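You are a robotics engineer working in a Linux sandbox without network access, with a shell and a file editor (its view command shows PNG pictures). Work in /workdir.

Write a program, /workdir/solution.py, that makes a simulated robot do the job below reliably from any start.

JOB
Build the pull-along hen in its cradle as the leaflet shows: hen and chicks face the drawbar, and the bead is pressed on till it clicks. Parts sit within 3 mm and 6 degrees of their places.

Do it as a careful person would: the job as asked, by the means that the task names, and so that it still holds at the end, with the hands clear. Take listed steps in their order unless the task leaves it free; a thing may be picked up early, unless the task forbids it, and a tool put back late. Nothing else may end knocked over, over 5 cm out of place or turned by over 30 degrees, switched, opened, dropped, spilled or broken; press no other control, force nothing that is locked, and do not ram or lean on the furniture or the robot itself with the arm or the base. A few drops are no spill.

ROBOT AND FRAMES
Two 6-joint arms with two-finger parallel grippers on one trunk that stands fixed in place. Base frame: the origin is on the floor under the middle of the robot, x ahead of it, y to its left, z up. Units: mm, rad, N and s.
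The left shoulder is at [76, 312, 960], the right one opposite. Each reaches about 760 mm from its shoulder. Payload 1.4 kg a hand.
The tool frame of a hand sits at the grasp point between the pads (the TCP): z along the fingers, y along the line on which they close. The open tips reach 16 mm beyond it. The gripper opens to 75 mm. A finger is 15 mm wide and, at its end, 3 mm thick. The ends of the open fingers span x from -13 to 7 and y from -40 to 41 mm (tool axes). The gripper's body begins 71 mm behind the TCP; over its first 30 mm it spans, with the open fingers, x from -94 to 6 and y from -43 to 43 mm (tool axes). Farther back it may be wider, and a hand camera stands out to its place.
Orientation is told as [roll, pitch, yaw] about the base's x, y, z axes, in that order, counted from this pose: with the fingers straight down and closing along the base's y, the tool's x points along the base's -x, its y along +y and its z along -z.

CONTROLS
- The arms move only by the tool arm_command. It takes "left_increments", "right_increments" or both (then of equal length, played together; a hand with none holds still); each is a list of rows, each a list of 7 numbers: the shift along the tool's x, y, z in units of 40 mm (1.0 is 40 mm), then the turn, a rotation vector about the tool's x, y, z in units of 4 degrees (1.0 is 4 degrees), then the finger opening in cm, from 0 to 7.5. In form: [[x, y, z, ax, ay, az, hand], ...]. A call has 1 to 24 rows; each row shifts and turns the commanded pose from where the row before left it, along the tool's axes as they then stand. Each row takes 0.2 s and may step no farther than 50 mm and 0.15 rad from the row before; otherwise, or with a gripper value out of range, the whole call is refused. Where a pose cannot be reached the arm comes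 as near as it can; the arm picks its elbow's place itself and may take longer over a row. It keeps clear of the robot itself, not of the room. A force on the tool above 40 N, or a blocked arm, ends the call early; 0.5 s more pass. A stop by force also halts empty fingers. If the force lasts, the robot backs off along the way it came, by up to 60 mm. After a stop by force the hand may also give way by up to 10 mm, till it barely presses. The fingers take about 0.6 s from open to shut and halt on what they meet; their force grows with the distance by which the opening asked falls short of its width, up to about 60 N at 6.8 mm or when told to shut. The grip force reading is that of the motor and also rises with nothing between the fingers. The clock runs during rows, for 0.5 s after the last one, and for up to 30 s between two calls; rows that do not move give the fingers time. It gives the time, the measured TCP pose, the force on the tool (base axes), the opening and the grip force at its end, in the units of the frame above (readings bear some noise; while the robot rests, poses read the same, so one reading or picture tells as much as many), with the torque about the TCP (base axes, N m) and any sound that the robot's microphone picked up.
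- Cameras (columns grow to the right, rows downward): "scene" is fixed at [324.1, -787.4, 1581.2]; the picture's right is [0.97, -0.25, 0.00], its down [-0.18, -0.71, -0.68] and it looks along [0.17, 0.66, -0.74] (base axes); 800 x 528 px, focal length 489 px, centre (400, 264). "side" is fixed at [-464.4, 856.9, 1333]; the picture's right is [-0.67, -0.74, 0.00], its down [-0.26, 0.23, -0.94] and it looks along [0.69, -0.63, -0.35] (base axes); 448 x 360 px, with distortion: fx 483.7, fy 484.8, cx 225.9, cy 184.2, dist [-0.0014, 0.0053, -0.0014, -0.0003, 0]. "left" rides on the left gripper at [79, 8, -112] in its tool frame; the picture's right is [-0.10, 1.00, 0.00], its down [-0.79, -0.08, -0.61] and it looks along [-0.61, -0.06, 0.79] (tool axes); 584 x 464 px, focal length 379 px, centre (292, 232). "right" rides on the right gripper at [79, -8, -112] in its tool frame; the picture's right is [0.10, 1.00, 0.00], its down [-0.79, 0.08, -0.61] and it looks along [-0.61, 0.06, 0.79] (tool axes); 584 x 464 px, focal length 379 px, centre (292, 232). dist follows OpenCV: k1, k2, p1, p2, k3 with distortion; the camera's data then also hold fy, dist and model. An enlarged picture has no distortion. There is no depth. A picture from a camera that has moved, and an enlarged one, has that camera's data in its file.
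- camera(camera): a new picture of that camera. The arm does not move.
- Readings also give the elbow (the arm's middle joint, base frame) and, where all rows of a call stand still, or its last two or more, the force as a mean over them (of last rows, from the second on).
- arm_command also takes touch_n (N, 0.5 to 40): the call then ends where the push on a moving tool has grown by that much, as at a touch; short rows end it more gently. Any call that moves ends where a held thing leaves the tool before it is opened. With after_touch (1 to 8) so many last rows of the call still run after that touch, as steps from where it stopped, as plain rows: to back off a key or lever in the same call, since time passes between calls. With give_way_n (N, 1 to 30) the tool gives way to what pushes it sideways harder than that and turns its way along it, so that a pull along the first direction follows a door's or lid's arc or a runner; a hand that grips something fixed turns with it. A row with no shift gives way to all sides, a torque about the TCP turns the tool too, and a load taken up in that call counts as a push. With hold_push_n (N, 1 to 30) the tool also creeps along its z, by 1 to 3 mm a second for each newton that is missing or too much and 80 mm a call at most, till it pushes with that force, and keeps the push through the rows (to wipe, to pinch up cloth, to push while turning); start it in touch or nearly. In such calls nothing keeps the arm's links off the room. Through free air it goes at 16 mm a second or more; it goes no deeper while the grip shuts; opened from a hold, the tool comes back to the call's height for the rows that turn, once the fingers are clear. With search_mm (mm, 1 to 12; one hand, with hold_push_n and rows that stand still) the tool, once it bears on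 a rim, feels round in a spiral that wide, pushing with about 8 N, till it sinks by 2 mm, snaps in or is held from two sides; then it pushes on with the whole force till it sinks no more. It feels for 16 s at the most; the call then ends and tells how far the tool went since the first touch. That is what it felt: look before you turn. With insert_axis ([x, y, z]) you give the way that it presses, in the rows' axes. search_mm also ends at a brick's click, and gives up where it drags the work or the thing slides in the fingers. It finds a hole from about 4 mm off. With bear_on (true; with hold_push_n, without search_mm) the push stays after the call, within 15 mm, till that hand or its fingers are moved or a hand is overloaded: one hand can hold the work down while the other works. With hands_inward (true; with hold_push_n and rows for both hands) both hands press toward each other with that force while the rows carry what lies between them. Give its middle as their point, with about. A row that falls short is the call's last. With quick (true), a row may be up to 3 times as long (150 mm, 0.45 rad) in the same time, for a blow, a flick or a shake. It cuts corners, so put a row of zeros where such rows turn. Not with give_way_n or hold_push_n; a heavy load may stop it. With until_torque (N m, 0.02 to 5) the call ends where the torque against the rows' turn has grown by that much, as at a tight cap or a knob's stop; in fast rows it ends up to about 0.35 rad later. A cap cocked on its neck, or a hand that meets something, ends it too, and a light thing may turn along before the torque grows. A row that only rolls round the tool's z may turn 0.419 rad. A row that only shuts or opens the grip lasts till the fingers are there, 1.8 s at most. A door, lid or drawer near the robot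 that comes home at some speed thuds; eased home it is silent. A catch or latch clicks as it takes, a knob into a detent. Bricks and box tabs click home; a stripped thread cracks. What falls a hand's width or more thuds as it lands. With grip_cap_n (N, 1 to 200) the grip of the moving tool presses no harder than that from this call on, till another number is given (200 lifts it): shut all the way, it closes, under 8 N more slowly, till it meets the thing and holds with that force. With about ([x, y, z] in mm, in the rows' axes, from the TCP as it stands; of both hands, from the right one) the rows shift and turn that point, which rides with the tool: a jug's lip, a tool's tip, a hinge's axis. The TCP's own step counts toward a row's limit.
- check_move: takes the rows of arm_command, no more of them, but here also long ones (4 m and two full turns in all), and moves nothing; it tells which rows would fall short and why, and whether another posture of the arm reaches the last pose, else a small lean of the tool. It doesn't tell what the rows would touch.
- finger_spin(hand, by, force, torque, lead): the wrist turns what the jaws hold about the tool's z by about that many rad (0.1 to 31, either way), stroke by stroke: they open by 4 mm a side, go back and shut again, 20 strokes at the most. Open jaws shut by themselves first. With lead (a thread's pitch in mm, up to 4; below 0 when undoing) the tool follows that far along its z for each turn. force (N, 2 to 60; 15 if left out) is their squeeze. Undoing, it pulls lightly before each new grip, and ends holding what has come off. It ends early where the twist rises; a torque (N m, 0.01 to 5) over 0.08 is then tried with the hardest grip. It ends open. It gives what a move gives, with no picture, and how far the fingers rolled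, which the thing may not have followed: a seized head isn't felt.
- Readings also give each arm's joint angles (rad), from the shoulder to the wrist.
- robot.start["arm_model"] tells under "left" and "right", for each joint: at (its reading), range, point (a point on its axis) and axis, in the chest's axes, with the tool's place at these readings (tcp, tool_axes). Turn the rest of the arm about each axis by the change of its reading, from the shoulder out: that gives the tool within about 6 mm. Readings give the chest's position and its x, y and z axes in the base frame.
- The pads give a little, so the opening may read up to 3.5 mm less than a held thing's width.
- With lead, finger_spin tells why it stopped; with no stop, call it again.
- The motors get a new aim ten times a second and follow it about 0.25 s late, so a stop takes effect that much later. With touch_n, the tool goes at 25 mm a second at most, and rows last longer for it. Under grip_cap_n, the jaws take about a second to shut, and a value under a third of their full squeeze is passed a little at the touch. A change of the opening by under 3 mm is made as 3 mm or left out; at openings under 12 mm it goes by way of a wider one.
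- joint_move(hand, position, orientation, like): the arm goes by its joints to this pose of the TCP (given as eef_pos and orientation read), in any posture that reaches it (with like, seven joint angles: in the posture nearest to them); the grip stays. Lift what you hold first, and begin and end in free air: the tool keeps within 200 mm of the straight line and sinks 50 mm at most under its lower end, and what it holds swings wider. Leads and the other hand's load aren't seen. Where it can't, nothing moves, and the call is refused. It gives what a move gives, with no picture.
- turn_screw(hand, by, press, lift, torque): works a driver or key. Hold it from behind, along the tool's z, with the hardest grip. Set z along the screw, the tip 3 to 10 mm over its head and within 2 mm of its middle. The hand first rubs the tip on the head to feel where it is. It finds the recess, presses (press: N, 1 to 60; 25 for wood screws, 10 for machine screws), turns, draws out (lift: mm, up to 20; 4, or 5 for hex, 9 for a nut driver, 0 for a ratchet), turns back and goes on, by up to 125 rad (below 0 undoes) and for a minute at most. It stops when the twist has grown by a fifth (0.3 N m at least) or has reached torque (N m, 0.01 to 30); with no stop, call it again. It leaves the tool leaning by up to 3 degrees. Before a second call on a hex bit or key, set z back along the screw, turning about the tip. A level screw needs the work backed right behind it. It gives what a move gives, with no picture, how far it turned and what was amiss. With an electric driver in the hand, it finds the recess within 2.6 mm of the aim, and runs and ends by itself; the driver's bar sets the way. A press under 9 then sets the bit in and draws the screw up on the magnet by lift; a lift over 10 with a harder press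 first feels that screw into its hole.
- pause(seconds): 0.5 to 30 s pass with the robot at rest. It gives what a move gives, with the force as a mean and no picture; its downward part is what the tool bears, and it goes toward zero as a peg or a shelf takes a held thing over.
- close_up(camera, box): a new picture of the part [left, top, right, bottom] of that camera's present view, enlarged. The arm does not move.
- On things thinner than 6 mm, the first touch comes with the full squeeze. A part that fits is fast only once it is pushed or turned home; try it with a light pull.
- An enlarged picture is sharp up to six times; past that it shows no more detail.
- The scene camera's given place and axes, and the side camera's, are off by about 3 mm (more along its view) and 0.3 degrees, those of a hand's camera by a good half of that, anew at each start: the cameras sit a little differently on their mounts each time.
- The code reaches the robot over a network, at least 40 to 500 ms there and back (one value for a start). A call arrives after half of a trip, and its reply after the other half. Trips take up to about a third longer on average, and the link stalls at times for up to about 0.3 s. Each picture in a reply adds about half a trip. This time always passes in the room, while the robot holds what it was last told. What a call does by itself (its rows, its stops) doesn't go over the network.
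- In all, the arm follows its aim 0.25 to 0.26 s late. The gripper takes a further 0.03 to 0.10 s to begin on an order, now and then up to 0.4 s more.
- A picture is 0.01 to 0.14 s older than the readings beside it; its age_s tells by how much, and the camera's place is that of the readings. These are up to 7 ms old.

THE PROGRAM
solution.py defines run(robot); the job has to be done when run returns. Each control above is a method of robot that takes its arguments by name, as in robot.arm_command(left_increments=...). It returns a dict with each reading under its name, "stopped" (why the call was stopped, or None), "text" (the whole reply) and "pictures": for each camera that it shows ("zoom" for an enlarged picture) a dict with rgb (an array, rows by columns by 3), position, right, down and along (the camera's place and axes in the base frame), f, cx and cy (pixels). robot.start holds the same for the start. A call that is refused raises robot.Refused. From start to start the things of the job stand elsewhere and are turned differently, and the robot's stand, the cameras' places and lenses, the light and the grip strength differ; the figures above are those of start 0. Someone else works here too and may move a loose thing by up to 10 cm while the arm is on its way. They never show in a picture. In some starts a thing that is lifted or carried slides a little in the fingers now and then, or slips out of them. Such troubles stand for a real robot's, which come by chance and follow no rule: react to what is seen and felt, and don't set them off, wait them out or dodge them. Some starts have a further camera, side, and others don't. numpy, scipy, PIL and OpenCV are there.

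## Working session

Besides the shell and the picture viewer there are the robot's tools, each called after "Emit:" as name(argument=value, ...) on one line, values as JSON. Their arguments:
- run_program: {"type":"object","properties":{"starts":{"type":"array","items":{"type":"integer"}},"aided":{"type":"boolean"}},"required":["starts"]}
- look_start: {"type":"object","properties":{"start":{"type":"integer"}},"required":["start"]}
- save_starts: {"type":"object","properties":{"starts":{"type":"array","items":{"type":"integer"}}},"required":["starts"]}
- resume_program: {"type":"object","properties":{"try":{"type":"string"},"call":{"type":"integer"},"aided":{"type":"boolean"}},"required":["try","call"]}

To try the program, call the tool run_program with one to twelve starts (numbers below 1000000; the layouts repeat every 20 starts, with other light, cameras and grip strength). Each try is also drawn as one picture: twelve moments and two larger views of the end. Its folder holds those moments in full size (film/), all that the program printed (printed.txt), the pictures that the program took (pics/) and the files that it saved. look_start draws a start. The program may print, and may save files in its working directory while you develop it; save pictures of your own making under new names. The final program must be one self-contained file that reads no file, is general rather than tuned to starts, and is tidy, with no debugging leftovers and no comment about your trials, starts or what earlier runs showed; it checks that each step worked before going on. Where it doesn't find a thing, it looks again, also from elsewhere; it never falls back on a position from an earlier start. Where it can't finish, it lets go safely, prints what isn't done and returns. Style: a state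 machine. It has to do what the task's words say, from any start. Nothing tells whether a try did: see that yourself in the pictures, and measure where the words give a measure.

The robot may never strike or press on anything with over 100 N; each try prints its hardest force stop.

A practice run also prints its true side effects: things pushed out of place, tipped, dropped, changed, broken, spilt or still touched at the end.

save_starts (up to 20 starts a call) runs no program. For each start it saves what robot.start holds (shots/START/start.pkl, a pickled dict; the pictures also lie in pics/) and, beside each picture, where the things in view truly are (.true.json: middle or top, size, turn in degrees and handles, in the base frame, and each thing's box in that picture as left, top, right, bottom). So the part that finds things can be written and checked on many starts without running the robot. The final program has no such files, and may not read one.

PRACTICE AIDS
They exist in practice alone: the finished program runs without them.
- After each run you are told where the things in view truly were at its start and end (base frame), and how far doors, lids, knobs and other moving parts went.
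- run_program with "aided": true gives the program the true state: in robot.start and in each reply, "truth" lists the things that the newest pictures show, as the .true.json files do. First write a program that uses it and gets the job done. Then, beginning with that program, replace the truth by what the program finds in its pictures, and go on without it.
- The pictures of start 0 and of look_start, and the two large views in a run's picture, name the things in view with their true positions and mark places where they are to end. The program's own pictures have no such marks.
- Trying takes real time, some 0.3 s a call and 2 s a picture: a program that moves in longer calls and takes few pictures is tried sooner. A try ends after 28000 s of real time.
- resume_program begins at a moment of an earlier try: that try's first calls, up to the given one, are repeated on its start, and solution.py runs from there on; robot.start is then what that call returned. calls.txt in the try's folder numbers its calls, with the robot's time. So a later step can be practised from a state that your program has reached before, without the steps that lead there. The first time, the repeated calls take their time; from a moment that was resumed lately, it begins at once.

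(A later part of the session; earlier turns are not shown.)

```bash
cd /workdir && cat src/e_vision.py src/f_belief.py src/g_arm.py
```

```text
# ---------------------------------------------------------------- seeing

NEAR = 12.0
OPPONENT = np.array([[0.45, 0.65, 0.35], [1.0, -1.0, 0.0], [0.4, 0.4, -0.8]], np.float32)


def hues(rgb):
    """Two numbers for a colour's kind and strength, and its brightness. Bright paint looks paler."""
    r, g, b = np.moveaxis(np.asarray(rgb, np.float32), -1, 0)
    light = (r + g + b) / 3
    scale = (1 + light / 110) / (3 * light + 24)
    return np.stack([(r - g) * scale, (r + g - 2 * b) * 0.58 * scale, light], -1)


PAINT_HUES = hues(list(PAINTS.values()))


def likeness(colour, paint):
    """How well hues match paints, 0 to 1. Glare weakens a colour, and shade says little of it."""
    u, v, light = np.moveaxis(colour, -1, 0)
    aim_u, aim_v, aim_light = np.moveaxis(PAINT_HUES[paint], -1, 0)
    strength, noise = np.hypot(aim_u, aim_v), 0.025 + 2.4 / (light + 5)
    along = (u * aim_u + v * aim_v) / strength - strength
    across = (u * aim_v - v * aim_u) / strength
    misfit = ((along / (noise + np.where(along < 0, 0.25, 0.35) * strength)) ** 2
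              + (across / (0.8 * noise + 0.09 * strength)) ** 2
              + (np.maximum(light - aim_light - 55, 0) / 22) ** 2)
    return (1 + misfit / 6) ** -4


class View:
    """A picture, with the camera's place in whatever frame the things are given in."""

    def __init__(self, picture, pose=None, balance=(1, 1, 1)):
        self.rgb = picture["rgb"].astype(np.float32) * np.asarray(balance, np.float32)
        self.height, self.width = self.rgb.shape[:2]
        self.f = picture["f"]
        self.centre = np.array([picture["cx"], picture["cy"]]) - 0.5
        self.pose = camera_pose(picture) if pose is None else pose

    def pixels(self, points):
        """Pixels of points in the camera's frame."""
        return self.centre + self.f * points[..., :2] / np.maximum(points[..., 2:], 1e-3)

    def project(self, points):
        return self.pixels(place(inv(self.pose), points))

    def on_level(self, pixels, height):
        rays = np.c_[(pixels - self.centre) / self.f, np.ones(len(pixels))] @ self.pose[:3, :3].T
        eye = self.pose[:3, 3]
        return eye + rays * ((height - eye[2]) / np.minimum(rays[:, 2], -1e-6))[:, None]

    def inside(self, pixels, margin=3):
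        return np.all((pixels >= margin) & (pixels < [self.width - margin, self.height - margin]), -1)

    def sample(self, pixels):
        flat = pixels.reshape(len(pixels), -1, 2).astype(np.float32)
        got = cv2.remap(self.rgb, flat, None, cv2.INTER_LINEAR, borderMode=cv2.BORDER_REPLICATE)
        return got.reshape(pixels.shape[:-1] + (3,))


def camera_pose(picture):
    u, _, vt = np.linalg.svd(np.column_stack([picture[k] for k in ("right", "down", "along")]))
    return frame(picture["position"], u @ vt)


def in_front(loop):
    """The part of a polygon that lies before the camera."""
    kept = []
    for a, b in zip(loop, np.roll(loop, -1, 0)):
        if a[2] >= NEAR:
            kept.append(a)
        if (a[2] >= NEAR) != (b[2] >= NEAR):
            kept.append(a + (b - a) * (NEAR - a[2]) / (b[2] - a[2]))
    return np.array(kept).reshape(-1, 3)


class Drawing:
    """What a view should show of some bodies, each a (shape, pose) pair."""

    def __init__(self, view, bodies, chosen=None, backdrop=None):
        self.view, self.bodies = view, bodies
        if backdrop is None:
            self.nearness = np.zeros((view.height, view.width), np.float32)
            self.face = np.zeros((view.height, view.width), np.int32)
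            self.planes, self.owners, self.paints = [np.array([[0, 0, -1, -1e9]])], [[-1]], [[-1]]
        else:
            self.nearness, self.face = backdrop.nearness.copy(), backdrop.face.copy()
            self.planes, self.owners, self.paints = [backdrop.planes], [backdrop.owners], [backdrop.paints]
        self.across = ((np.arange(view.width) - view.centre[0]) / view.f).astype(np.float32)
        self.down = ((np.arange(view.height) - view.centre[1]) / view.f).astype(np.float32)
        for number in range(len(bodies)) if chosen is None else chosen:
            self._draw(number, bodies[number][0], inv(view.pose) @ bodies[number][1])
        self.planes, self.owners, self.paints = map(np.concatenate, (self.planes, self.owners, self.paints))

    def _draw(self, number, shape, T):
        view = self.view
        points = place(T, shape.points)
        pixels = view.pixels(points)
        whole = points[:, 2].min() >= NEAR
        if points[:, 2].max() < NEAR or (whole and (
                np.any(pixels.max(0) < 0) or np.any(pixels.min(0) > [view.width, view.height]))):
            return
        normals = shape.normals @ T[:3, :3].T
        reach = (normals * place(T, shape.anchors)).sum(1)
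        first = sum(len(planes) for planes in self.planes)
        self.planes.append(np.c_[normals, reach])
        self.owners.append(np.full(len(reach), number))
        self.paints.append(shape.paints)
        fixed = np.round(np.clip(pixels, -1e6, 1e6) * 16).astype(np.int32)
        for face in np.nonzero(reach < -1e-6)[0]:
            loops = shape.loops[face]
            if whole or points[loops[0], 2].min() >= NEAR:
                polygons = [fixed[loop] for loop in loops]
            else:
                polygons = [np.round(view.pixels(in_front(points[loop])) * 16).astype(np.int32)
                            for loop in loops]
                polygons = [p for p in polygons if len(p)]
                if not polygons:
                    continue
            u, v, w, h = cv2.boundingRect(polygons[0])
            u0, v0 = max(u >> 4, 0), max(v >> 4, 0)
            u1, v1 = min(((u + w) >> 4) + 2, view.width), min(((v + h) >> 4) + 2, view.height)
            if u0 >= u1 or v0 >= v1:
                continue
            mask = np.zeros((v1 - v0, u1 - u0), np.uint8)
            corner = np.array([u0 << 4, v0 << 4], np.int32)
            cv2.fillPoly(mask, [p - corner for p in polygons], 1, shift=4)
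            a, b, c = (normals[face] / reach[face]).tolist()
            near = a * self.across[u0:u1] + (b * self.down[v0:v1, None] + c)
            np.minimum(near, 1 / max(points[loops[0], 2].min(), NEAR), out=near)
            box = np.s_[v0:v1, u0:u1]
            wins = (near > self.nearness[box]) & mask.view(bool)
            self.nearness[box][wins] = near[wins]
            self.face[box][wins] = first + face

    def at(self, pixels):
        """The face that lies in front at each pixel."""
        u, v = np.moveaxis(np.round(np.clip(pixels, -1, 1e5)).astype(int), -1, 0)
        return self.face[np.clip(v, 0, self.view.height - 1), np.clip(u, 0, self.view.width - 1)]

    def cover(self, numbers, most=500):
        """The share of some bodies' visible surface that has their colour in the picture."""
        v, u = np.nonzero(np.isin(self.owners, numbers)[self.face[::2, ::2]])
        if not len(v):
            return 0.0
        v, u = (2 * index[np.linspace(0, len(index) - 1, most).astype(int)] for index in (v, u))
        return np.mean(likeness(hues(self.view.rgb[v, u]), self.paints[self.face[v, u]]) > 0.15)

    def edges(self, number, spacing=5.0, most=700):
        """Points along the edges of one body that should be seen, as a dict of arrays."""
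        view = self.view
        shape, pose = self.bodies[number]
        T = inv(view.pose) @ pose
        points = place(T, shape.points)
        facing = ((shape.normals @ T[:3, :3].T) * place(T, shape.anchors)).sum(1) < 0
        first, second = facing[shape.edge_faces].T
        chosen = np.nonzero(((first != second) | (first & second & shape.sharp))
                            & ~shape.plain[shape.edge_faces[:, 0]])[0]
        ends = points[shape.edges[chosen]]
        length = np.linalg.norm(ends[:, 1] - ends[:, 0], axis=1)
        seen = np.linalg.norm(np.diff(view.pixels(ends), axis=1)[:, 0], axis=1)
        seen = np.minimum(seen, length * view.f / 40)
        count = np.where(seen < 2.0, 0, np.maximum(1, np.round(seen / spacing))).astype(int)
        edge = np.repeat(chosen, count)
        share = np.concatenate([(np.arange(n) + 0.5) / n for n in count if n] + [np.zeros(0)])
        a, b = points[shape.edges[edge, 0]], points[shape.edges[edge, 1]]
        p = a + (b - a) * share[:, None]
        pixel = view.pixels(p)
        tangent = unit(view.pixels(p + 1e-3 * (b - a)) - pixel + 1e-12)
        flipped = ~first[edge]
        normal = np.c_[-tangent[:, 1], tangent[:, 0]] * np.where(flipped, -1, 1)[:, None]
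        paint = shape.paints[shape.edge_faces[edge, flipped.astype(int)]]
        outline = first[edge] != second[edge]
        inner, outer = pixel - 2.0 * normal, pixel + 2.0 * normal
        beyond = self.paints[self.at(outer)]
        good = (p[:, 2] > 2 * NEAR) & view.inside(pixel) & (self.owners[self.at(inner)] == number)
        for side in (-4.5, -1.5, 1.5, 4.5):
            probe = pixel + side * normal
            plane = self.planes[self.at(probe)]
            clear = (plane[:, :3] * p).sum(1) - plane[:, 3] > -0.15 - (abs(side) + 1) * p[:, 2] / view.f
            good &= clear | ((abs(side) > 2) & (self.owners[self.at(probe)] == number))
        # Faces seen at a grazing angle mirror their surroundings, so they need not show their paint.
        slant = [np.abs((self.planes[self.at(pixel + side * normal), :3] * unit(p)).sum(1)) for side in (-2.5, 2.5)]
        sheen = np.clip(3 * (0.5 - np.stack(slant, 1)), 0, 0.6) * np.c_[np.ones(len(p)), ~outline]
        kept = np.nonzero(good)[0]
        kept = kept[np.linspace(0, len(kept) - 1, min(most, len(kept))).astype(int)]
        return picked(dict(point=place(inv(T), p), pixel=pixel, normal=normal, paint=paint, depth=p[:, 2],
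                           outline=outline & (beyond != paint), sheen=sheen, edge=edge, share=share), kept)


def picked(edges, which):
    return {key: value[which] for key, value in edges.items()}


def edge_scores(view, edges, reach, blur=1.0):
    """For each edge point, how much like that edge the picture is at steps across it."""
    step = 0.5 * blur
    side = int(np.ceil(reach / step)) + 8
    steps = np.arange(-side, side + 1) * step
    normal = edges["normal"]
    tangent = np.c_[normal[:, 1], -normal[:, 0]]
    line = edges["pixel"][:, None] + steps[None, :, None] * normal[:, None]
    colour = np.mean([view.sample(line + t * blur * tangent[:, None]) for t in (-1.5, 0, 1.5)], 0)
    taps = np.arange(-4, 5, dtype=np.float32)
    kernel = taps * np.exp(-taps ** 2 / (2 * 1.5 ** 2))
    slope = cv2.filter2D(colour @ OPPONENT.T, -1, kernel[None] / np.abs(kernel).sum() * 2)
    strength = np.linalg.norm(slope, axis=2)[:, 8:-8]
    hue = hues(cv2.blur(colour, (3, 1)))
    match = likeness(hue, edges["paint"][:, None])
    inner, outer = np.maximum([match[:, 3:-13], match[:, 13:-3]], edges["sheen"].T[:, :, None])
    contrast = strength / (colour.mean(2)[:, 8:-8] * 0.08 + 5)
    score = np.tanh(contrast) * (0.08 + inner)
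    score *= np.where(edges["outline"][:, None], 0.45 + np.maximum(inner - outer, 0), 0.1 + 0.6 * outer)
    return steps[8:-8], strength, score


def edge_candidates(view, edges, reach, blur=1.0, keep=3):
    """The best few places across each edge point where an edge is seen, and their scores."""
    steps, strength, score = edge_scores(view, edges, reach + blur, blur)
    before, here, after = strength[:, :-2], strength[:, 1:-1], strength[:, 2:]
    score = score[:, 1:-1] * ((here >= before) & (here > after))
    where = steps[1:-1] + 0.25 * blur * (before - after) / np.minimum(before - 2 * here + after, -1e-6)
    best = np.argsort(-score, 1)[:, :keep]
    return np.take_along_axis(where, best, 1), np.take_along_axis(score, best, 1)


def best_shift(view, edges, reach, stride=2.0, blur=1.5):
    """The shift in the picture that lays an outline best on what is seen."""
    chosen = np.nonzero(edges["outline"])[0]
    chosen = chosen[np.linspace(0, len(chosen) - 1, min(160, len(chosen))).astype(int)]
    steps = np.arange(-int(reach / stride), int(reach / stride) + 1) * stride
    shifts = np.stack(np.meshgrid(steps, steps), -1).reshape(-1, 2)
    shifts = shifts[np.linalg.norm(shifts, axis=1) <= reach]
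    at = edges["pixel"][chosen, None] + shifts
    across = max(2.0, stride) * edges["normal"][chosen, None]
    inner, outer = view.sample(at - across), view.sample(at + across)
    paint = edges["paint"][chosen, None]
    contrast = np.linalg.norm((inner - outer) @ OPPONENT.T, axis=2) / (inner.mean(2) * 0.15 + 10)
    within, without = likeness(hues(inner), paint), likeness(hues(outer), paint)
    score = np.tanh(contrast) * (0.08 + within) * (0.45 + np.maximum(within - without, 0))
    total = score.mean(0) * (1 - 0.2 * (shifts ** 2).sum(1) / reach ** 2)
    return shifts[total.argmax()]


def motion_rows(view, T, edges):
    """How each edge point moves across its edge (px) with a small step of the body's frame T."""
    C = inv(view.pose) @ T
    p = place(C, edges["point"])
    pull = np.c_[edges["normal"], -(edges["normal"] * p[:, :2]).sum(1) / p[:, 2]] * view.f / p[:, 2:]
    pull = pull @ C[:3, :3]
    return np.c_[pull, np.cross(edges["point"], pull)]


def match(where, score, moved, width):
    """Each edge point's miss (px) to its likeliest candidate, and that match's weight."""
    miss = where - moved[:, None]
    merit = score / (1 + (miss / width) ** 2) ** 2
    best = merit.argmax(1)[:, None]
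    return np.take_along_axis(miss, best, 1)[:, 0], np.take_along_axis(merit, best, 1)[:, 0]


class Fit:
    """Lays some bodies, which move as one, on the edges seen in a view.

    pivot is a frame that moves with them, and covariance tells how far it may be off along its
    own axes. The last touch goes by the leading bodies alone, if enough of them shows.
    The result is pose, where the pivot is seen; information and pull are what the picture alone
    says about it; support is the share of the outline that was found, and sureness also counts
    a patch of the right colour that stands out from its surroundings.
    """

    def __init__(self, view, bodies, movers, pivot, covariance, leaders=None):
        self.view, self.bodies, self.movers = view, bodies, list(movers)
        self.prior = np.linalg.inv(covariance)
        self.start = self.pose = pivot
        self.information, self.pull = np.zeros((6, 6)), np.zeros(6)
        self.count, self.support, self.sureness = 0, 0.0, 0.0
        self.backdrop = Drawing(view, bodies, set(range(len(bodies))) - set(self.movers))
        edges = self._edges()
        self.expected = int(edges["outline"].sum())
        if self.expected < 6:
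            return
        rows = motion_rows(view, pivot, edges)
        doubt = np.sqrt(np.percentile(((rows @ covariance) * rows).sum(1), 80))
        if doubt > 4:
            self._jump(edges, rows, min(3 * doubt, 90))
        for reach, blur, width in [(12, 1.5, 3.5)] * (int(doubt > 2) + int(doubt > 12)) + [(6, 1.2, 2.0)]:
            self._refine(edges if self.pose is pivot else self._edges(), reach, blur, width)
        edges = self._edges()
        leading = np.isin(edges["body"], leaders or self.movers)
        if (leading & edges["outline"]).sum() > 50:
            edges = picked(edges, leading)
        self._refine(edges, 3, 1.0, 0.8)
        if self.count:
            rim = picked(edges, edges["outline"])
            around = view.sample((rim["pixel"] + 6 * rim["normal"])[:, None])[:, 0]
            cover = self.drawing.cover(self.movers)
            stands_out = cover - np.mean(likeness(hues(around), rim["paint"]) > 0.15)
            self.sureness = max(self.support * min(1, cover / 0.6), min(stands_out, 3 * self.support))

    def _edges(self):
        motion = self.pose @ inv(self.start)
        bodies = [(shape, motion @ T if i in self.movers else T)
                  for i, (shape, T) in enumerate(self.bodies)]
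        self.drawing = Drawing(self.view, bodies, self.movers, self.backdrop)
        parts = [self.drawing.edges(i) for i in self.movers]
        for i, edges in zip(self.movers, parts):
            edges["point"] = place(inv(self.pose) @ bodies[i][1], edges["point"])
            edges["body"] = np.full(len(edges["point"]), i)
        return {key: np.concatenate([p[key] for p in parts]) for key in parts[0]}

    def _step(self, information, pull):
        return np.linalg.solve(information + self.prior, pull + self.prior @ offset(self.pose, self.start))

    def _jump(self, edges, rows, reach):
        shift = best_shift(self.view, edges, reach, max(2.0, reach / 18))
        weight = 2.0 / len(rows)
        self.pose = nudged(self.pose, self._step(weight * rows.T @ rows,
                                                 weight * rows.T @ (edges["normal"] @ shift)))

    def _refine(self, edges, reach, blur, width):
        if width > 3:
            edges = picked(edges, edges["outline"])
        if edges["outline"].sum() < 4:
            self.count, self.support = 0, 0.0
            return
        where, score = edge_candidates(self.view, edges, reach, blur)
        rows = motion_rows(self.view, self.pose, edges)
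        # A whole outline may seem a little too wide or too narrow; that tells nothing of its distance.
        swell = edges["outline"] * np.hypot(0.3, 0.08 * self.view.f / edges["depth"])
        moved = np.zeros(len(rows))
        for blur_of_match in np.geomspace(0.7 * reach, width, 7):
            miss, merit = match(where, score, moved, blur_of_match)
            weight = 0.5 * merit / (0.5 * blur_of_match + 0.4) ** 2
            seen = miss + moved
            link, size = rows.T @ (weight * swell), 1 + weight @ swell ** 2
            information = rows.T @ (rows * weight[:, None]) - np.outer(link, link) / size
            pull = rows.T @ (weight * seen) - link * (weight @ (swell * seen)) / size
            step = self._step(information, pull)
            moved = rows @ step
            moved += swell * (weight @ (swell * (seen - moved))) / size
        self.information = information
        self.pull = pull + information @ offset(self.start, self.pose)
        self.pose = nudged(self.pose, step)
        hit = match(where, score, moved, 2.0)[1] > 0.12
        self.count = int((hit & edges["outline"]).sum())
        self.support = self.count / edges["outline"].sum()


# ---------------------------------------------------------------- estimating

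class Belief:
    """One Kalman filter over the errors of the arms, the cameras and the things."""

    def __init__(self):
        self.x, self.P = np.zeros(0), np.zeros((0, 0))

    def add(self, sigma):
        self.x = np.r_[self.x, np.zeros(len(sigma))]
        self.P = block_diag(self.P, np.diag(sigma ** 2))
        return np.arange(len(self.x) - len(sigma), len(self.x))

    def fade(self, index, keep, sigma):
        """Keeps a share of what is known of some errors, and adds new doubt: sigmas or a covariance."""
        keep = np.ones(len(index)) * keep
        self.x[index] *= keep
        self.P[index] *= keep[:, None]
        self.P[:, index] *= keep
        self.P[np.ix_(index, index)] += np.diag(sigma ** 2) if sigma.ndim == 1 else sigma

    def learn(self, rows, information, pull, floor):
        """Takes in a measurement of rows @ x that is never better than floor."""
        damping = np.linalg.inv(np.eye(len(rows)) + information * floor ** 2)
        information, pull = damping @ information, damping @ pull
        across = self.P @ rows.T
        gain = across @ np.linalg.inv(np.eye(len(rows)) + information @ rows @ across)
        self.x += gain @ pull
        self.P -= gain @ information @ across.T
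        self.P = (self.P + self.P.T) / 2


class Node:
    """A frame that rides on another, or on the floor, at a roughly known place."""

    def __init__(self, belief, parent, base, sigma):
        self.belief, self.parent, self.base = belief, parent, base
        self.index = belief.add(sigma)

    @property
    def local(self):
        return nudged(self.base, self.belief.x[self.index])

    @property
    def pose(self):
        return self.local if self.parent is None else self.parent.pose @ self.local

    def rows(self):
        """How the frame's twist follows the errors."""
        rows = np.zeros((6, len(self.belief.x))) if self.parent is None else self.parent.rows()
        rows[:, self.index] += twists(self.pose)
        return rows


def relative_rows(node, other, at):
    """How a frame on one node moves against another node with the errors, along its own axes."""
    return twists(inv(at)) @ (node.rows() - (0 if other is None else other.rows()))


def doubt_between(node, other, at):
    rows = relative_rows(node, other, at)
    return rows @ node.belief.P @ rows.T


# ---------------------------------------------------------------- moving

ARM_FOOT = np.array([60.0, 300.0, 0.0])
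MID_POSTURE = np.array([0.3, 0.7, 1.2, 0.9, 1.57, 0.0])
JOINT_ZERO_SIGMA = np.array([1.0, 1.0, 1.0, 2.5, 2.5, 3.0]) * DEGREE
JOINT_WANDER = np.array([0.04, 0.03, 0.03, 0.05, 0.07, 0.06]) * DEGREE
JOINT_SAG = np.array([0.0, 1.05, 0.5, -0.5, 0.0, 0.0]) * DEGREE
JOINT_PLAY = 0.125 * DEGREE
JOINT_STIFFNESS = np.array([420e3, 420e3, 420e3, 14e3, 11.5e3, 10e3])
FLEX, FLEX_DOUBT = 0.17, spread(0.1, 0.07)
FOOT_TILT, WRIST_SAG = -1.75 * DEGREE, 0.85 * DEGREE
ROW_UNITS = np.array([40, 40, 40, 4 * DEGREE, 4 * DEGREE, 4 * DEGREE])
WIDE_OPEN = 75.0


class Setback(Exception):
    """A step did not go as planned."""


class Overload(Setback):
    """An arm was stopped by force."""


class Arm:
    """One arm. Its poses are where the tool truly is: the readings, less the errors learnt so far."""

    def __init__(self, robot, belief, side):
        self.robot, self.belief, self.side = robot, belief, side
        foot = robot.start["chest position"] + ARM_FOOT * [1, 1 if side == "left" else -1, 1]
        self.chain = Chain(side, np.round(foot))
        self.index = belief.add(np.r_[JOINT_WANDER, JOINT_ZERO_SIGMA, np.full(12, 0.35 * DEGREE),
                                      spread(4, 0.3), spread(1.5, 0.25), spread(1.5, 0.25)])
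        self.flex = belief.add(np.zeros(6))
        self.q, self.play, self.other = None, 0.0, None
        self.aim, self.escape = None, None
        self.heard = ""
        self.note(robot.start)
        self.opening, self.home = self.gap, self.q

    def note(self, reply):
        axes = Rotation.from_euler("xyz", reply[self.side + "_orientation"]).as_matrix() @ HAND_DOWN
        self.read = frame(reply[self.side + "_eef_pos"], axes)
        self.gap = reply[self.side + "_finger_gap"]
        q = self.chain.solve(self.read)[0]
        if self.q is not None:
            self.play = np.clip(self.play + q[0] - self.q[0], -JOINT_PLAY, JOINT_PLAY)
            keep = np.exp(-np.abs(q - self.q).max() / 0.15)
            self.belief.fade(self.index[:6], keep, JOINT_WANDER * np.sqrt(1 - keep ** 2))
        self.q = q

    def _model(self, q, play):
        """The true tool frame as seen from the read one, and its twist for each error."""
        x = self.belief.x[self.index]
        _, axes, read = self.chain.joints(q)
        waves = np.array([np.ones(6), np.ones(6), np.sin(q) - np.sin(MID_POSTURE),
                          np.cos(q) - np.cos(MID_POSTURE)])
        bent = q + JOINT_SAG + (x[:24].reshape(4, 6) * waves).sum(0)
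        bent[0] -= play
        bent[4] += WRIST_SAG * (read[1, 2] * -axes[4, 0] + read[0, 2] * axes[4, 1])
        points, axes, T = self.chain.joints(bent)
        screws = np.c_[np.cross(points, axes), axes].T
        mounts = [frame(points[0])] + [frame(points[k], tool_axes(points[k] - points[k - 1], axes[1]))
                                       for k in (2, 4)]
        columns = np.hstack([screws * wave for wave in waves] + [twists(M) for M in mounts])
        twist = columns[:, 24:] @ x[24:] + columns[:, 28] * FOOT_TILT
        true = frame(T[:3, 3] + twist[:3] + np.cross(twist[3:], T[:3, 3]), rot(twist[3:]) @ T[:3, :3])
        return inv(read) @ true, columns

    @property
    def pose(self):
        return nudged(self.read @ self._model(self.q, self.play)[0], self.belief.x[self.flex])

    def rows(self):
        rows = np.zeros((6, len(self.belief.x)))
        rows[:, self.index], rows[:, self.flex] = self._model(self.q, self.play)[1], twists(self.pose)
        return rows

    def pose_at(self, q):
        return self.chain.tool(q) @ self._model(q, 0.0)[0]

    def reading_for(self, T, play=0.0, rounds=3):
        read = T
        for _ in range(rounds):
            read = T @ inv(self._model(self.chain.solve(read)[0], play)[0])
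        return read

    def solve(self, T):
        """Joint readings for a true pose, and the room left to the arm's limits."""
        return self.chain.solve(self.reading_for(T, rounds=2))

    def reach(self, tools):
        """The same, more roughly, for many poses at once."""
        x = self.belief.x[self.index]
        foot = frame(self.chain.foot)
        lean = nudged(foot, x[24:30] + [0, 0, 0, 0, FOOT_TILT, 0]) @ inv(foot)
        return self.chain.solve(inv(lean) @ tools, x[6:12] + JOINT_SAG)

    def _send(self, steps, **options):
        rows = [[*(step / ROW_UNITS), self.opening / 10] for step in steps]
        reply = self.robot.arm_command(**{self.side + "_increments": rows}, **options)
        self.note(reply)
        self.other.note(reply)
        self.heard += reply["text"]
        if reply["stopped"] or "would meet" in reply["text"]:
            self.aim = None
            self._bend(np.zeros(3), 2.0)
            trouble = Overload if "force" in (reply["stopped"] or "") else Setback
            raise trouble(f"the {self.side} arm was stopped: {reply['stopped'] or 'too near the robot'}")

    def _bend(self, force, doubt):
        """The links bend under a force, which the readings do not show."""
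        self.belief.fade(self.flex, 0, FLEX_DOUBT * doubt)
        self.belief.x[self.flex[:3]] = -FLEX * force @ self.read[:3, :3]

    def drive(self, readings, pace=30.0, pressing=False):
        """Moves through poses given as readings, by at most pace mm a row, and comes to rest.

        While pressing, the next move starts from the pose that was asked for, not the one reached.
        """
        here, steps = self.read if self.aim is None else self.aim, []
        for goal in readings:
            distance, angle = apart(here, goal)
            count = int(max(1, np.ceil(max(distance / pace, angle / min(8.0, pace / 4)))))
            way = [between(here, goal, k / count) for k in range(count + 1)]
            steps += [offset(a, b) for a, b in zip(way, way[1:])]
            here = goal
        steps += [np.zeros(6)]
        for first in range(0, len(steps), 24):
            self._send(steps[first:first + 24])
        self.aim = here if pressing else None
        self._bend(np.zeros(3), 3.0 * pressing)

    def go(self, *poses, **how):
        """Moves in straight lines, taking up the play of the first joint where it turns back."""
        readings, play = [], self.play
        heading = self.q[0] - play
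        for T in poses:
            wanted = self.solve(T)[0][0]
            if abs(wanted - heading) > 0.35 * JOINT_PLAY:
                play, heading = JOINT_PLAY * np.sign(wanted - heading), wanted
            readings.append(self.reading_for(T, play))
        self.drive(readings, **how)

    def miss(self, T, point=(0, 0, 0)):
        """How far a point on the tool is from where it would be at T."""
        return place(self.pose, point) - place(T, point)

    def settle(self, T, point=(0, 0, 0), within=0.6, tries=5, pace=10.0):
        """Goes to a pose, and again as long as friction leaves the tool off it."""
        for _ in range(tries):
            if np.linalg.norm(self.miss(T, point)) < within and apart(self.pose, T)[1] < 1.5 * within:
                break
            self.go(T, pace=pace)
        return np.linalg.norm(self.miss(T, point))

    def press(self, T, force, point=(0, 0, 0), pace=6.0):
        """Aims beyond a pose by as much as the joints give when a point on the tool exerts a force."""
        read = self.reading_for(shifted(T, FLEX * force), self.play)
        q = self.chain.solve(read)[0]
        points, axes, _ = self.chain.joints(q)
        torque = np.cross(axes, place(read, point) - points) @ force
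        self.drive([self.chain.tool(q + torque / JOINT_STIFFNESS)], pace=pace, pressing=True)
        self._bend(force, 3.0 + np.linalg.norm(force))

    def relax(self):
        """Stops pressing."""
        if self.aim is not None:
            self.drive([self.read])

    def get_clear(self):
        """Stops pressing and leaves close quarters by the way noted on entering them."""
        self.relax()
        escape, self.escape = self.escape, None
        if escape is not None:
            self.go(shifted(self.pose, escape), pace=6)

    def spread_to(self, opening):
        self.opening = float(np.clip(opening, 0, WIDE_OPEN))
        self._send([np.zeros(6)], grip_cap_n=200)

    def shut(self, force):
        self.opening = 0.0
        self._send([np.zeros(6)], grip_cap_n=force)
        self._send([np.zeros(6)] * 2)
```

```bash
cd /workdir && cat src/h_cell.py src/i_find.py src/i_plan.py
```

```text
# ---------------------------------------------------------------- the cell

TABLE, WINDOW = 740.0, 65.0
TABLE_GREY = np.array([165.0, 161.0, 156.0])
FEWEST_EDGES, SURE = 15, 0.55
PICTURE_FLOOR = spread(0.12, 0.05)
STILL, SHIFTED = spread(0.3, 0.2), spread(3, 6)
FIXTURES = ("cradle", "chassis", "tray1", "tray2")


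def on_table(mm, degrees):
    """The spread of something that can only slide and turn on its base."""
    return spread([mm, mm, 0.03 * min(mm, 10)], [0.02, 0.02, degrees])


PINCH_POINT = frame([0, 0, 8])
SLID = spread([4, 0.6, 4], [3, 10, 3])


class Thing(Node):
    """A part or a fixture, with its shape. A held part's doubts are given along the hand's axes."""

    def __init__(self, belief, kind, parent, base, sigma):
        super().__init__(belief, parent, base, sigma)
        self.kind, self.shape = kind, SHAPES[kind]
        self.found, self.seat, self.play = True, None, sigma

    @property
    def holder(self):
        return self.parent if isinstance(self.parent, Arm) else None

    @property
    def known(self):
        return all(thing.found for thing in lineage(self))

    @property
    def wander(self):
        """How far it may go when something disturbs it."""
        if self.holder:
            return SLID
        if self.kind == "chassis":
            return spread(1.5, [0.5, 5, 0.4])
        return SHIFTED if self.parent or self.kind not in FIXTURES else on_table(12, 4)

    def _doubt(self, sigma):
        axes = twists(inv(self.base) @ PINCH_POINT) if self.holder else np.eye(6)
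        return axes * sigma ** 2 @ axes.T

    def put(self, parent, base, sigma):
        self.parent, self.base, self.play = parent, base, sigma
        self.belief.fade(self.index, 0, self._doubt(sigma))

    def loosen(self, sigma):
        if not isinstance(self.parent, Thing):
            self.base, self.belief.x[self.index] = self.local, 0
        self.belief.fade(self.index, 1, self._doubt(sigma))

    def jostle(self):
        """It may have moved within the play that it has on its host."""
        self.belief.fade(self.index, 0.7, 0.7 * self.play)


class Camera(Node):
    def __init__(self, belief, name, picture, arm=None):
        if arm is None:
            super().__init__(belief, None, camera_pose(picture), spread([3, 3, 6], 0.4))
        else:
            super().__init__(belief, arm, inv(arm.read) @ camera_pose(picture), spread(2, 0.3))
        self.name, self.balance = name, None
        self.lens = View(picture)

    def covers(self, point):
        seen = place(inv(self.pose), point)
        return seen[2] > 40 and self.lens.inside(self.lens.pixels(seen), 10)

    def view(self, picture):
        if self.balance is None:
            self.balance = white_balance(View(picture, self.pose))
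        return View(picture, self.pose, (1, 1, 1) if self.balance is None else self.balance)


def white_balance(view):
    """Gains that make the table grey, or None if too little of it is seen."""
    spots = np.array([(x, y, TABLE) for x in range(350, 760, 10) for y in range(-600, 450, 10)])
    pixels = view.project(spots)
    pixels = pixels[view.inside(pixels)]
    if len(pixels) < 200:
        return None
    colours = view.sample(pixels[:, None])[:, 0]
    colours = colours[(np.linalg.norm(hues(colours)[:, :2], axis=1) < 0.28)
                      & (colours.mean(1) > 0.6 * np.percentile(colours.mean(1), 80))]
    if len(colours) < 100:
        return None
    grey = np.median(colours, 0)
    return TABLE_GREY / grey


class Cell:
    """The robot, the things on the table, and what is known of them."""

    def __init__(self, robot):
        self.robot, self.belief = robot, Belief()
        self.arms = {side: Arm(robot, self.belief, side) for side in ("left", "right")}
        self.arms["left"].other, self.arms["right"].other = self.arms["right"], self.arms["left"]
        self.cameras = {name: Camera(self.belief, name, picture, self.arms.get(name))
                        for name, picture in robot.start["pictures"].items()}
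        self.things, self.chassis = [], None

    def add(self, kind, parent, base, sigma):
        self.things.append(Thing(self.belief, kind, parent, base, sigma))
        return self.things[-1]

    def riding_on(self, node):
        """A thing and all that it carries."""
        return [node] + [t for child in self.things if child.parent is node for t in self.riding_on(child)]

    def obstacles(self, without=(), extra=()):
        return Obstacles([(t.shape, t.pose) for t in self.things if t.known and t not in without] + [*extra])

    def bodies(self, camera=None):
        """Everything that a camera can see, by its owner."""
        owned = [(thing, thing.shape, thing.pose) for thing in self.things if thing.known]
        for arm in self.arms.values():
            owned += [(arm, shape, pose) for shape, pose in arm_bodies(arm)
                      if shape is not LENS or camera is None or camera.parent is not arm]
        return [owner for owner, _, _ in owned], [(shape, pose) for _, shape, pose in owned]

    def snap(self, name, target=None, window=WINDOW):
        """A new picture; enlarged to so many mm around a point, if one is given."""
        camera = self.cameras[name]
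        if target is None:
            return camera, camera.view(self.robot.camera(camera=name)["pictures"][name])
        lens, point = camera.lens, place(inv(camera.pose), target)
        size = np.array([lens.width, lens.height])
        half = size / 2 * np.clip(2 * window * lens.f / max(point[2], 1) / lens.height, 1 / 6, 1)
        middle = np.clip(lens.pixels(point), half, size - half)
        box = [int(round(v)) for v in (*(middle - half), *(middle + half))]
        return camera, camera.view(self.robot.close_up(camera=name, box=box)["pictures"]["zoom"])

    def fit(self, shot, node, slack=STILL, blind=False):
        """Looks for a node, with what it carries, near where it should be; if blind, within slack only."""
        camera, view = shot
        view.pose = camera.pose
        owners, bodies = self.bodies(camera)
        group = self.riding_on(node) if isinstance(node, Thing) else [node]
        movers, leaders = ([i for i, owner in enumerate(owners) if owner in some] for some in (group, [node]))
        doubt = np.diag(slack ** 2) + (0 if blind else 1.5 * doubt_between(node, camera, node.pose))
        return Fit(view, bodies, movers, node.pose, doubt, leaders)

    def learn(self, shot, node):
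        fit = self.fit(shot, node)
        if fit.expected >= FEWEST_EDGES and fit.sureness > SURE:
            self.belief.learn(relative_rows(node, shot[0], fit.start), fit.information, fit.pull, PICTURE_FLOOR)
        return fit

    def measure(self, shots, node):
        """Fits a node in pictures of the same moment, and learns from them.

        It counts as having moved only if that fits them clearly better.
        Tells whether it was found, or None if too little of it would show.
        """
        belief, base = self.belief, getattr(node, "base", None)
        before, outcomes = (belief.x, belief.P), []
        for first in [None, *range(len(shots))]:
            belief.x, belief.P, node.base = before[0].copy(), before[1].copy(), base
            if first is not None:
                node.loosen(node.wander)
            fits = [self.learn(shot, node) for shot in shots[first:] + shots[:first or 0]]
            fits = [fit for fit in fits if fit.expected >= FEWEST_EDGES]
            merit = np.mean([min(fit.support, fit.sureness) for fit in fits] or [0])
            found = any(fit.sureness > SURE for fit in fits) if fits else None
            outcomes.append((merit - 0.17 * (first is not None), found, belief.x, belief.P, node.base))
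            if first is None and (merit > 0.72 or not fits or not isinstance(node, Thing)):
                break
        if max(outcome[0] for outcome in outcomes) < 0.5:
            outcomes = outcomes[:1]
        _, found, belief.x, belief.P, node.base = max(outcomes, key=lambda outcome: outcome[0])
        return found

    def look(self, names, nodes, *zoom):
        shots = [self.snap(name, *zoom) for name in names if not zoom or self.cameras[name].covers(zoom[0])]
        return [self.measure(shots, node) for node in nodes]


def lineage(thing):
    """A thing and those it rides on, from the bottom up."""
    return (lineage(thing.parent) if isinstance(thing.parent, Thing) else []) + [thing]


# ---------------------------------------------------------------- finding things

RASTER, UNSEEN = 3.0, 0.25
WHOLE_TABLE = np.array([[320.0, -640.0], [780.0, 460.0]])


def rests(kind):
    """The ways in which a part may lie on a flat top, each with its lowest point at 0."""
    turns = {"wheel": [(Y, 90), (Y, 0)], "pin": [(Y, 90), (Y, 180)], "bar": [(Y, 0), (Y, 90)],
             "bead": [(Y, 0), (Y, 180), (Y, 90)]}.get(kind, [(Y, 90), (Y, -90)])
    axes = [turn(*how) for how in turns]
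    return [frame(-(SHAPES[kind].points @ R[2]).min() * Z, R) for R in axes]


def stencil(cell, thing, rest):
    """Points on a thing at rest, with what it carries, and on the ground around it.

    Gives the points, their paints, and weights that reward the paint on the thing only.
    """
    points, paints = [], []
    for member in cell.riding_on(thing):
        specks, faces = member.shape.specks
        pose = rest @ inv(thing.pose) @ member.pose
        shown = member.shape.normals[faces] @ pose[2, :3] > -0.3
        if member.seat and member is not thing:
            shown &= specks[:, 2] > member.shape.points[:, 2].min() + member.seat.depth
        points.append(place(pose, specks[shown]))
        paints.append(member.shape.paints[faces[shown]])
    points, paints = np.concatenate(points), np.concatenate(paints)
    kinds, counts = np.unique(paints, return_counts=True)
    main, kinds = kinds[counts.argmax()], kinds[counts > min(150, 0.1 * len(paints))]
    each, random = max(14, 60 // len(kinds)), np.random.default_rng(0)
    chosen = np.concatenate([random.choice(np.nonzero(paints == kind)[0], each) for kind in kinds])
    ways = circle(0, 0, 1, 24)
    rim = points[(points[:, :2] @ ways.T).argmax(0), :2] + 7 * ways
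    return (np.vstack([points[chosen], np.c_[rim, np.full(len(rim), points[:, 2].min())]]),
            np.r_[paints[chosen], np.full(len(rim), main)],
            np.r_[np.full(len(chosen), 1 / len(chosen)), np.full(len(rim), -0.5 / len(rim))])


class Chart:
    """A picture's colours, laid out on level planes; what known things hide counts for little."""

    def __init__(self, cell, shot, region, margin):
        camera, self.view = shot
        self.view.pose = camera.pose
        owners, bodies = cell.bodies(camera)
        drawing = Drawing(self.view, bodies)
        flat = [i for i, owner in enumerate(owners) if isinstance(owner, Thing) and owner.kind in FIXTURES]
        self.hidden = ~np.isin(drawing.owners, [-1, *flat])[drawing.face]
        self.taken = drawing.paints[drawing.face]
        self.hues = hues(cv2.blur(self.view.rgb, (2, 2)))
        self.margin = int(margin / RASTER) + 1
        self.corner, self.size = region[0], np.ceil((region[1] - region[0]) / RASTER).astype(int)
        self.maps, self.layers = {}, {}

    def layer(self, paint, level):
        if paint not in self.maps:
            like = np.minimum(1.5 * likeness(self.hues, paint), 1) * (self.taken != paint)
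            self.maps[paint] = np.where(self.hidden, UNSEEN, like).astype(np.float32)
        if (paint, level) not in self.layers:
            view, origin = self.view, [*(self.corner - self.margin * RASTER), level * RASTER]
            lens = np.array([[view.f, 0, view.centre[0]], [0, view.f, view.centre[1]], [0, 0, 1]])
            plane = inv(view.pose)[:3] @ np.column_stack([[0, RASTER, 0, 0], [RASTER, 0, 0, 0], [*origin, 1]])
            self.layers[paint, level] = cv2.warpPerspective(
                self.maps[paint], lens @ plane, tuple(self.size[::-1] + 2 * self.margin),
                flags=cv2.INTER_LINEAR | cv2.WARP_INVERSE_MAP, borderValue=UNSEEN)
        return self.layers[paint, level]

    def scores(self, points, paints, weights):
        """How well a stencil matches at each place of the region."""
        total = np.zeros(self.size, np.float32)
        for (i, j, level), paint, weight in zip(np.round(points / RASTER).astype(int), paints, weights):
            i, j = i + self.margin, j + self.margin
            cv2.scaleAdd(self.layer(paint, level)[i:i + self.size[0], j:j + self.size[1]], weight, total, total)
        return total


def guesses(cell, shot, thing, poses, region, count=4):
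    """The likeliest few poses of a thing that rests in one of some ways, turned and shifted."""
    stencils = [stencil(cell, thing, pose) for pose in poses]
    reach = max(np.linalg.norm(points[:, :2], axis=1).max() for points, _, _ in stencils)
    chart, peaks = Chart(cell, shot, region, reach), []
    for pose, (points, paints, weights) in zip(poses, stencils):
        for yaw in np.linspace(0, 360, int(np.clip(reach / 2, 18, 72)), endpoint=False):
            scores = chart.scores(points @ turn(Z, yaw).T, paints, weights)
            for _ in range(2):
                i, j = np.unravel_index(scores.argmax(), scores.shape)
                peaks.append((scores[i, j], frame([*(chart.corner + RASTER * np.array([i, j])), 0], turn(Z, yaw)) @ pose))
                scores[max(i - 12, 0):i + 13, max(j - 12, 0):j + 13] = 0
    chosen, same = [], likenesses(thing.kind)
    for score, pose in sorted(peaks, key=lambda peak: -peak[0]):
        if score < 0.36 or len(chosen) == count:
            break
        gaps = [apart(other @ same[(same[:, :3, :3] * (inv(other) @ pose)[:3, :3]).sum((1, 2)).argmax()], pose)
                for other in chosen]
        if all(mm > 20 or degrees > 35 for mm, degrees in gaps):
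            chosen.append(pose)
    return chosen


def find(cell, shot, thing, poses, region=WHOLE_TABLE, slack=spread(4, [2, 2, 5])):
    """Looks for a lost thing all over a region of one picture, and tells whether it is there."""
    fits = []
    for pose in guesses(cell, shot, thing, poses, region):
        thing.found = True
        thing.put(None, pose, np.zeros(6))
        fits.append(cell.fit(shot, thing, slack, blind=True))
        thing.found = False
    fits = [fit for fit in fits if fit.expected >= FEWEST_EDGES and fit.count >= FEWEST_EDGES]
    best = max(fits, key=lambda fit: fit.support + fit.sureness, default=None)
    if best is None or min(best.support, best.sureness) < 0.72:
        return False
    thing.found = True
    upright = best.start[2, 2] > 0.99 and abs(best.start[2, 3] - poses[0][2, 3]) < 1
    thing.put(None, best.start, on_table(40, 20) if upright else spread(15, 8))
    cell.belief.learn(relative_rows(thing, shot[0], best.start), best.information, best.pull, PICTURE_FLOOR)
    return True


# ---------------------------------------------------------------- keeping clear

TIP, LEAFLET_FRONT, BULK_ROOM = 16.0, 672.0, 36.0
CAMERA_AT = np.array([79.0, 0.0, -112.0])


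def finger_at(z):
    """The finger's span along the tool's x, and its inner and outer face, at some z."""
    return [np.interp(-z, -FINGER[:, 0], column) for column in FINGER[:, 1:].T]


def fill_hand():
    """Balls that fill a shut hand: middle, radius, and the way each goes as the hand opens."""
    balls, z = [], TIP - 1.3
    while z > -62:
        back, front, inner, outer = finger_at(z)
        r = (outer - inner) / 2
        for x in np.linspace(back + r, front - 0.8 * r, int((front - back) / (1.3 * r)) + 1):
            balls += [(x, side * (inner + r), z, 1.05 * r, side) for side in (1, -1)]
        z -= 1.2 * r
    balls += [(x, y, -80, 11, 0) for x in np.linspace(-85, -4, 6) for y in np.linspace(-34, 34, 5)]
    balls += [(x, y, -90, 16, 0) for x in (-80, -44, -9) for y in (-29, 0, 29)]
    balls += [(-44, 0, z, 42, 0) for z in (-125, -160, -195)]
    balls += [(80, y, -112, 17, 0) for y in (-8, 8)] + [(x, 0, -112, 12, 0) for x in (15, 35, 55)]
    return np.array(balls)


HAND = fill_hand()


def hand_balls(tools, gaps):
    """The hand's balls (x, y, z, radius) for some tool poses and openings."""
    local = HAND[:, :3] + np.multiply.outer(np.asarray(gaps) / 2, np.outer(HAND[:, 4], Y))
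    middles = local @ np.swapaxes(tools[..., :3, :3], -1, -2) + tools[..., None, :3, 3]
    return np.concatenate([middles, np.broadcast_to(HAND[:, 3:4], middles.shape[:-1] + (1,))], -1)


def limb_balls(arm, q):
    joints = arm.chain.joints(q)[0]
    return np.vstack([np.c_[np.linspace(joints[k], joints[k + 1], count), np.full(count, radius)]
                      for k, count, radius in ((1, 7, 48), (2, 8, 40), (3, 3, 44))])


def arm_balls(arm, tool, gap):
    return np.vstack([hand_balls(tool, gap), limb_balls(arm, arm.chain.solve(tool)[0])])


def bulk_balls(arm, tool):
    """An arm without its fingers."""
    return np.vstack([hand_balls(tool, 0.0)[HAND[:, 4] == 0], limb_balls(arm, arm.chain.solve(tool)[0])])


def between_balls(these, those):
    """The least distance between two sets of balls; the first may be a stack of sets."""
    far = np.linalg.norm(these[..., None, :3] - those[:, :3], axis=-1)
    return (far - these[..., None, 3] - those[:, 3]).min((-1, -2))


def room_in_cell(balls):
    """The room above the table and before the strip at its back, where the leaflet leans."""
    x, y, z, radius = np.moveaxis(balls, -1, 0)
    leaflet = np.maximum(LEAFLET_FRONT + 0.3 * (z - TABLE) - x, np.maximum(y - 110, -320 - y))
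    return np.minimum(z - TABLE, leaflet) - radius


class Obstacles:
    """Some bodies, each a (shape, pose) pair, in the cell or by themselves."""

    def __init__(self, bodies, in_cell=True):
        self.in_cell = in_cell
        self.fine, self.coarse = (
            cKDTree(np.concatenate([place(pose, getattr(shape, grain)) for shape, pose in bodies] + [[0 * Z]]),
                    balanced_tree=False, compact_nodes=False) for grain in ("cloud", "sparse"))

    def clearance(self, balls, most=6.0):
        """The least room around each set of balls."""
        room = np.minimum(room_in_cell(balls), most) if self.in_cell else np.full(balls.shape[:-1], float(most))
        radii = balls.reshape(-1, *balls.shape[-2:])[0, :, 3]
        for tree, low, high in ((self.fine, 0, 4), (self.fine, 4, 8), (self.coarse, 8, 20),
                                (self.coarse, 20, 99)):
            chosen = (radii > low) & (radii <= high)
            if chosen.any():
                far = tree.query(balls[..., chosen, :3], eps=0.05,
                                 distance_upper_bound=radii[chosen].max() + most)[0]
                room[..., chosen] = np.minimum(room[..., chosen], far - radii[chosen])
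        return room.min(-1)


# ---------------------------------------------------------------- choosing grips

def slanted(degrees):
    """A direction in the plane of an upright part, from its front round to its top."""
    return turn(X, degrees) @ Y


# For each kind: a point between the pads, the line on which they close, and a cost.
PINCHES = {
    "wheel": [((0, 0, 0), Y, 0), ((3, 0, 2), Y, 0.5), ((3, 0, 6), Y, 1.2), ((0, 0, 21), X, 1.5)],
    "pin": [((0, 0, 27), Y, 0), ((0, 0, 30), Y, 0.5)],
    "bar": [((0, y, z), X, 0.02 * abs(y - 19) + 0.4 * (z - 6)) for y in (6, 19, 32) for z in (6, 7.5, 9)],
    "bead": [((0, 0, 10.5), Y, 0)],
    "hen": [((0, y, z), X, 0) for y, z in ((40, 106), (-20, 66), (18, 72), (44, 60), (-46, 62))]
           + [((x, 5, 46.5), Y, 2) for x in (-19, 19)] + [((0, 45, 105.3), Y, 5)],
    "wing": [((0, y, z), X, 0) for y, z in ((4, 10), (17, 9), (-18, 7), (2, -11), (20, -5), (-14, -5))]
            + [((x, y, z), slanted(a), cost + 0.2 * abs(x)) for x in (-2.5, 0, 2.5) for y, z, a, cost in (
                (-0.6, 8, -9, 1.5), (7.5, -1, 79.5, 1), (6, 1, 105, 1))],
    "teal": [((0, -2, 44), X, 0), ((0, -1, 26), X, 0.3), ((0, -1, 10), X, 0.5), ((0, -2, 39.4), Y, 1)],
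    "orange": [((0, -12, 44), X, 0), ((0, -4, 26), X, 0.3), ((0, -1, 10), X, 0.5),
               ((0, -9.5, 37.4), slanted(21), 1)],
    "blue": [((0, -19, 32), X, 0), ((0, -7, 19), X, 0.3), ((0, -2, 6), X, 0.5),
             ((0, -12, 26), slanted(50), 1), ((0, -8, 20), slanted(33), 1.5)],
    "comb": [((0, 0.4, 13), X, 0), ((0, 0.4, 9.5), Y, 1.5)],
    "chick": [((0, 7.5, 36), X, 0), ((0, 0, 15), X, 0), ((0, 0, 15.5), Y, 2), ((0, 1, 30), slanted(10), 3)],
}
ROUND = ("wheel", "pin", "bead")
GRIP_DEPTHS = ((5.0, 0.6), (10.0, 0.0))


class Grips:
    """Some ways to hold a part: tool frames in its own frame, their widths and their costs."""

    def __init__(self, frames, widths, costs, origins=None):
        self.frames, self.widths, self.costs = np.array(frames), np.array(widths), np.array(costs)
        self.origins = origins


def pad_contacts(points):
    """Where closing fingers meet points given in the tool's axes, and how far from opposite.

    None where a finger would only catch them with its edge or its root.
    """
    x, y, z = points[points[:, 2] < TIP + 0.7].T
    back, front, inner, _ = finger_at(z)
    within = np.minimum(TIP - z, np.minimum(x - back, front - x))
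    faces, patches = [], []
    for side in (1, -1):
        height = np.where(within > -0.7, side * y - inner, -np.inf)
        faces.append(side * height.max())
        patches.append(np.c_[x, z][(height > height.max() - 0.6) & (within > 1.5) & (z > TIP - 32)])
    if len(patches[0]) and len(patches[1]):
        return faces, np.arctan2(cKDTree(patches[0]).query(patches[1])[0].min(), faces[0] - faces[1]) / DEGREE
    return None


@lru_cache(None)
def grips_for(kind):
    """Every approach to every pinch with which the pads get a fair hold."""
    shape, found = SHAPES[kind], []
    for point, closing, cost in PINCHES[kind]:
        start = unit(np.cross(closing, Y if abs(closing[0]) > 0.5 else X))
        for angle, side, (depth, extra) in itertools.product(range(0, 360, 3), (1, -1), GRIP_DEPTHS):
            axes = tool_axes(turn(closing, angle) @ start, side * closing)
            tool = frame(point, axes) @ frame([-0.7 * np.mean(finger_at(TIP - depth)[:2]), 0, depth - TIP])
            x, _, z = place(inv(tool), shape.sparse).T
            if np.any((z < -60) & (x > -100) & ((x < 12) | (z < -90))):
                continue
            contacts = pad_contacts(place(inv(tool), shape.cloud))
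            if contacts and contacts[1] < 27:
                (high, low), skew = contacts
                found.append((tool @ frame([0, (high + low) / 2, 0]), high - low,
                              cost + extra + max(skew - 5, 0) / 7))
    return Grips(*zip(*found))


@lru_cache(None)
def likenesses(kind):
    """The turns that leave a part looking the same."""
    if kind == "wheel":
        return np.array([frame(R=turn(X, a) @ turn(Z, b)) for a in range(0, 360, 12) for b in (0, 180)])
    if kind in ROUND:
        return np.array([frame(R=turn(Z, a)) for a in range(0, 360, 12)])
    if kind == "bar":
        return np.array([frame(), frame([0, 0, 8.9], turn(Y, 180))])
    return np.eye(4)[None]


def nearest_likeness(kind, pose):
    turns = likenesses(kind)
    return turns[(turns[:, :3, :3] * pose[:3, :3]).sum((1, 2)).argmax()]


BACK_OFF, HOVER = 30.0, 5.0
TAKING_PLAY, LEAVING_PLAY = 10.0, 7.0
LEAST_ROOM = 4.0


def strain(arm, tools, ways=(0, 0, 0)):
    """What it costs an arm to work at some tool poses; endless where it cannot."""
    q, room = arm.reach(tools)
    for other in (tools @ frame(-BACK_OFF * Z), shifted(tools, ways)):
        room = np.minimum(room, arm.reach(other)[1] + 5)
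    cost = 0.35 * (q[:, 4] - np.pi / 2) ** 2 + 0.1 * q[:, 5] ** 2 + 0.8 * (1 + tools[:, 2, 2])
    return np.where(room > LEAST_ROOM, cost + 4 * np.exp((LEAST_ROOM - np.maximum(room, 0)) / 8), np.inf)


def least_room(checks, least):
    """The least clearance over some checks, each (obstacles, tool poses, openings)."""
    room = np.full(len(checks[0][1]), 6.0)
    for obstacles, tools, gaps in checks:
        left = room > least
        if left.any():
            room[left] = np.minimum(room[left], obstacles.clearance(hand_balls(tools[left], gaps[left])))
    return room


class Stop:
    """What it costs one arm to take or leave a part somewhere, by grip and by the part's pose.

    ways are the shifts that free the part from those poses.
    Clearance is only worked out when asked for.
    """

    def __init__(self, arm, grips, poses, costs, ways, play, obstacles, least):
        self.grips, self.poses, self.play = grips, poses, play
        self.ways = np.broadcast_to(ways, (len(poses), 3))
        self.obstacles, self.least = obstacles, least
        self.cost = np.full((len(grips.frames), len(poses)), np.inf)
        self.checked = np.zeros(self.cost.shape, bool)
        for k, pose in enumerate(poses):
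            tools = pose @ grips.frames
            sane = (tools[:, 2, 2] < 0.25) & (tools[:, 2] @ [*CAMERA_AT, 1] > TABLE + 18)
            sane[sane] = arm.reach(tools[sane])[1] > LEAST_ROOM
            if sane.any():
                self.cost[sane, k] = strain(arm, tools[sane], self.ways[k])
        self.cost += costs

    def check(self, grips, poses):
        fresh = ~self.checked[grips, poses] & np.isfinite(self.cost[grips, poses])
        grips, poses = grips[fresh], poses[fresh]
        self.checked[grips, poses] = True
        tools, shut = self.poses[poses] @ self.grips.frames[grips], self.grips.widths[grips] - 1.5
        wide = shut + 1.5 + self.play
        room = least_room([(self.obstacles, at, gaps) for at, gaps in (
            (tools, wide), (tools, shut), (tools @ frame(-0.4 * BACK_OFF * Z), wide),
            (tools @ frame(-BACK_OFF * Z), wide), (shifted(tools, self.ways[poses] / 2), shut),
            (shifted(tools, self.ways[poses]), shut))], self.least)
        self.cost[grips, poses] += np.where(room > self.least, 6 * np.exp(-room / 1.6), np.inf)

    def workable(self, rounds=10):
        """The grips that work here, with their costs."""
        every = np.arange(len(self.cost))
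        for _ in range(rounds):
            self.check(every, (self.cost + ~self.checked * 0.5).argmin(1))
        cost = np.where(self.checked, self.cost, np.inf)
        good = np.isfinite(cost.min(1))
        return Grips(self.grips.frames[good], self.grips.widths[good], (self.grips.costs + cost.min(1))[good],
                     cost.argmin(1)[good])


def best_grip(grips, stops, limit=np.inf):
    """The cheapest grip for some stops: its cost, its number, and the pose chosen at each stop."""
    for effort in itertools.count():
        hoped = [stop.cost + ~stop.checked * 0.02 * effort for stop in stops]
        total = grips.costs + sum(cost.min(1) for cost in hoped)
        order = np.argsort(total)[:60]
        order = order[total[order] < limit]
        if not len(order):
            return np.inf, None, None
        chosen = np.array([cost[order].argmin(1) for cost in hoped])
        if all(stop.checked[order[0], pose] for stop, pose in zip(stops, chosen[:, 0])):
            return total[order[0]], order[0], chosen[:, 0]
        left = np.ones(len(order), bool)
        for stop, poses in zip(stops[::-1], chosen[::-1]):
            stop.check(order[left], poses[left])
            left &= np.isfinite(stop.cost[order, poses])
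```

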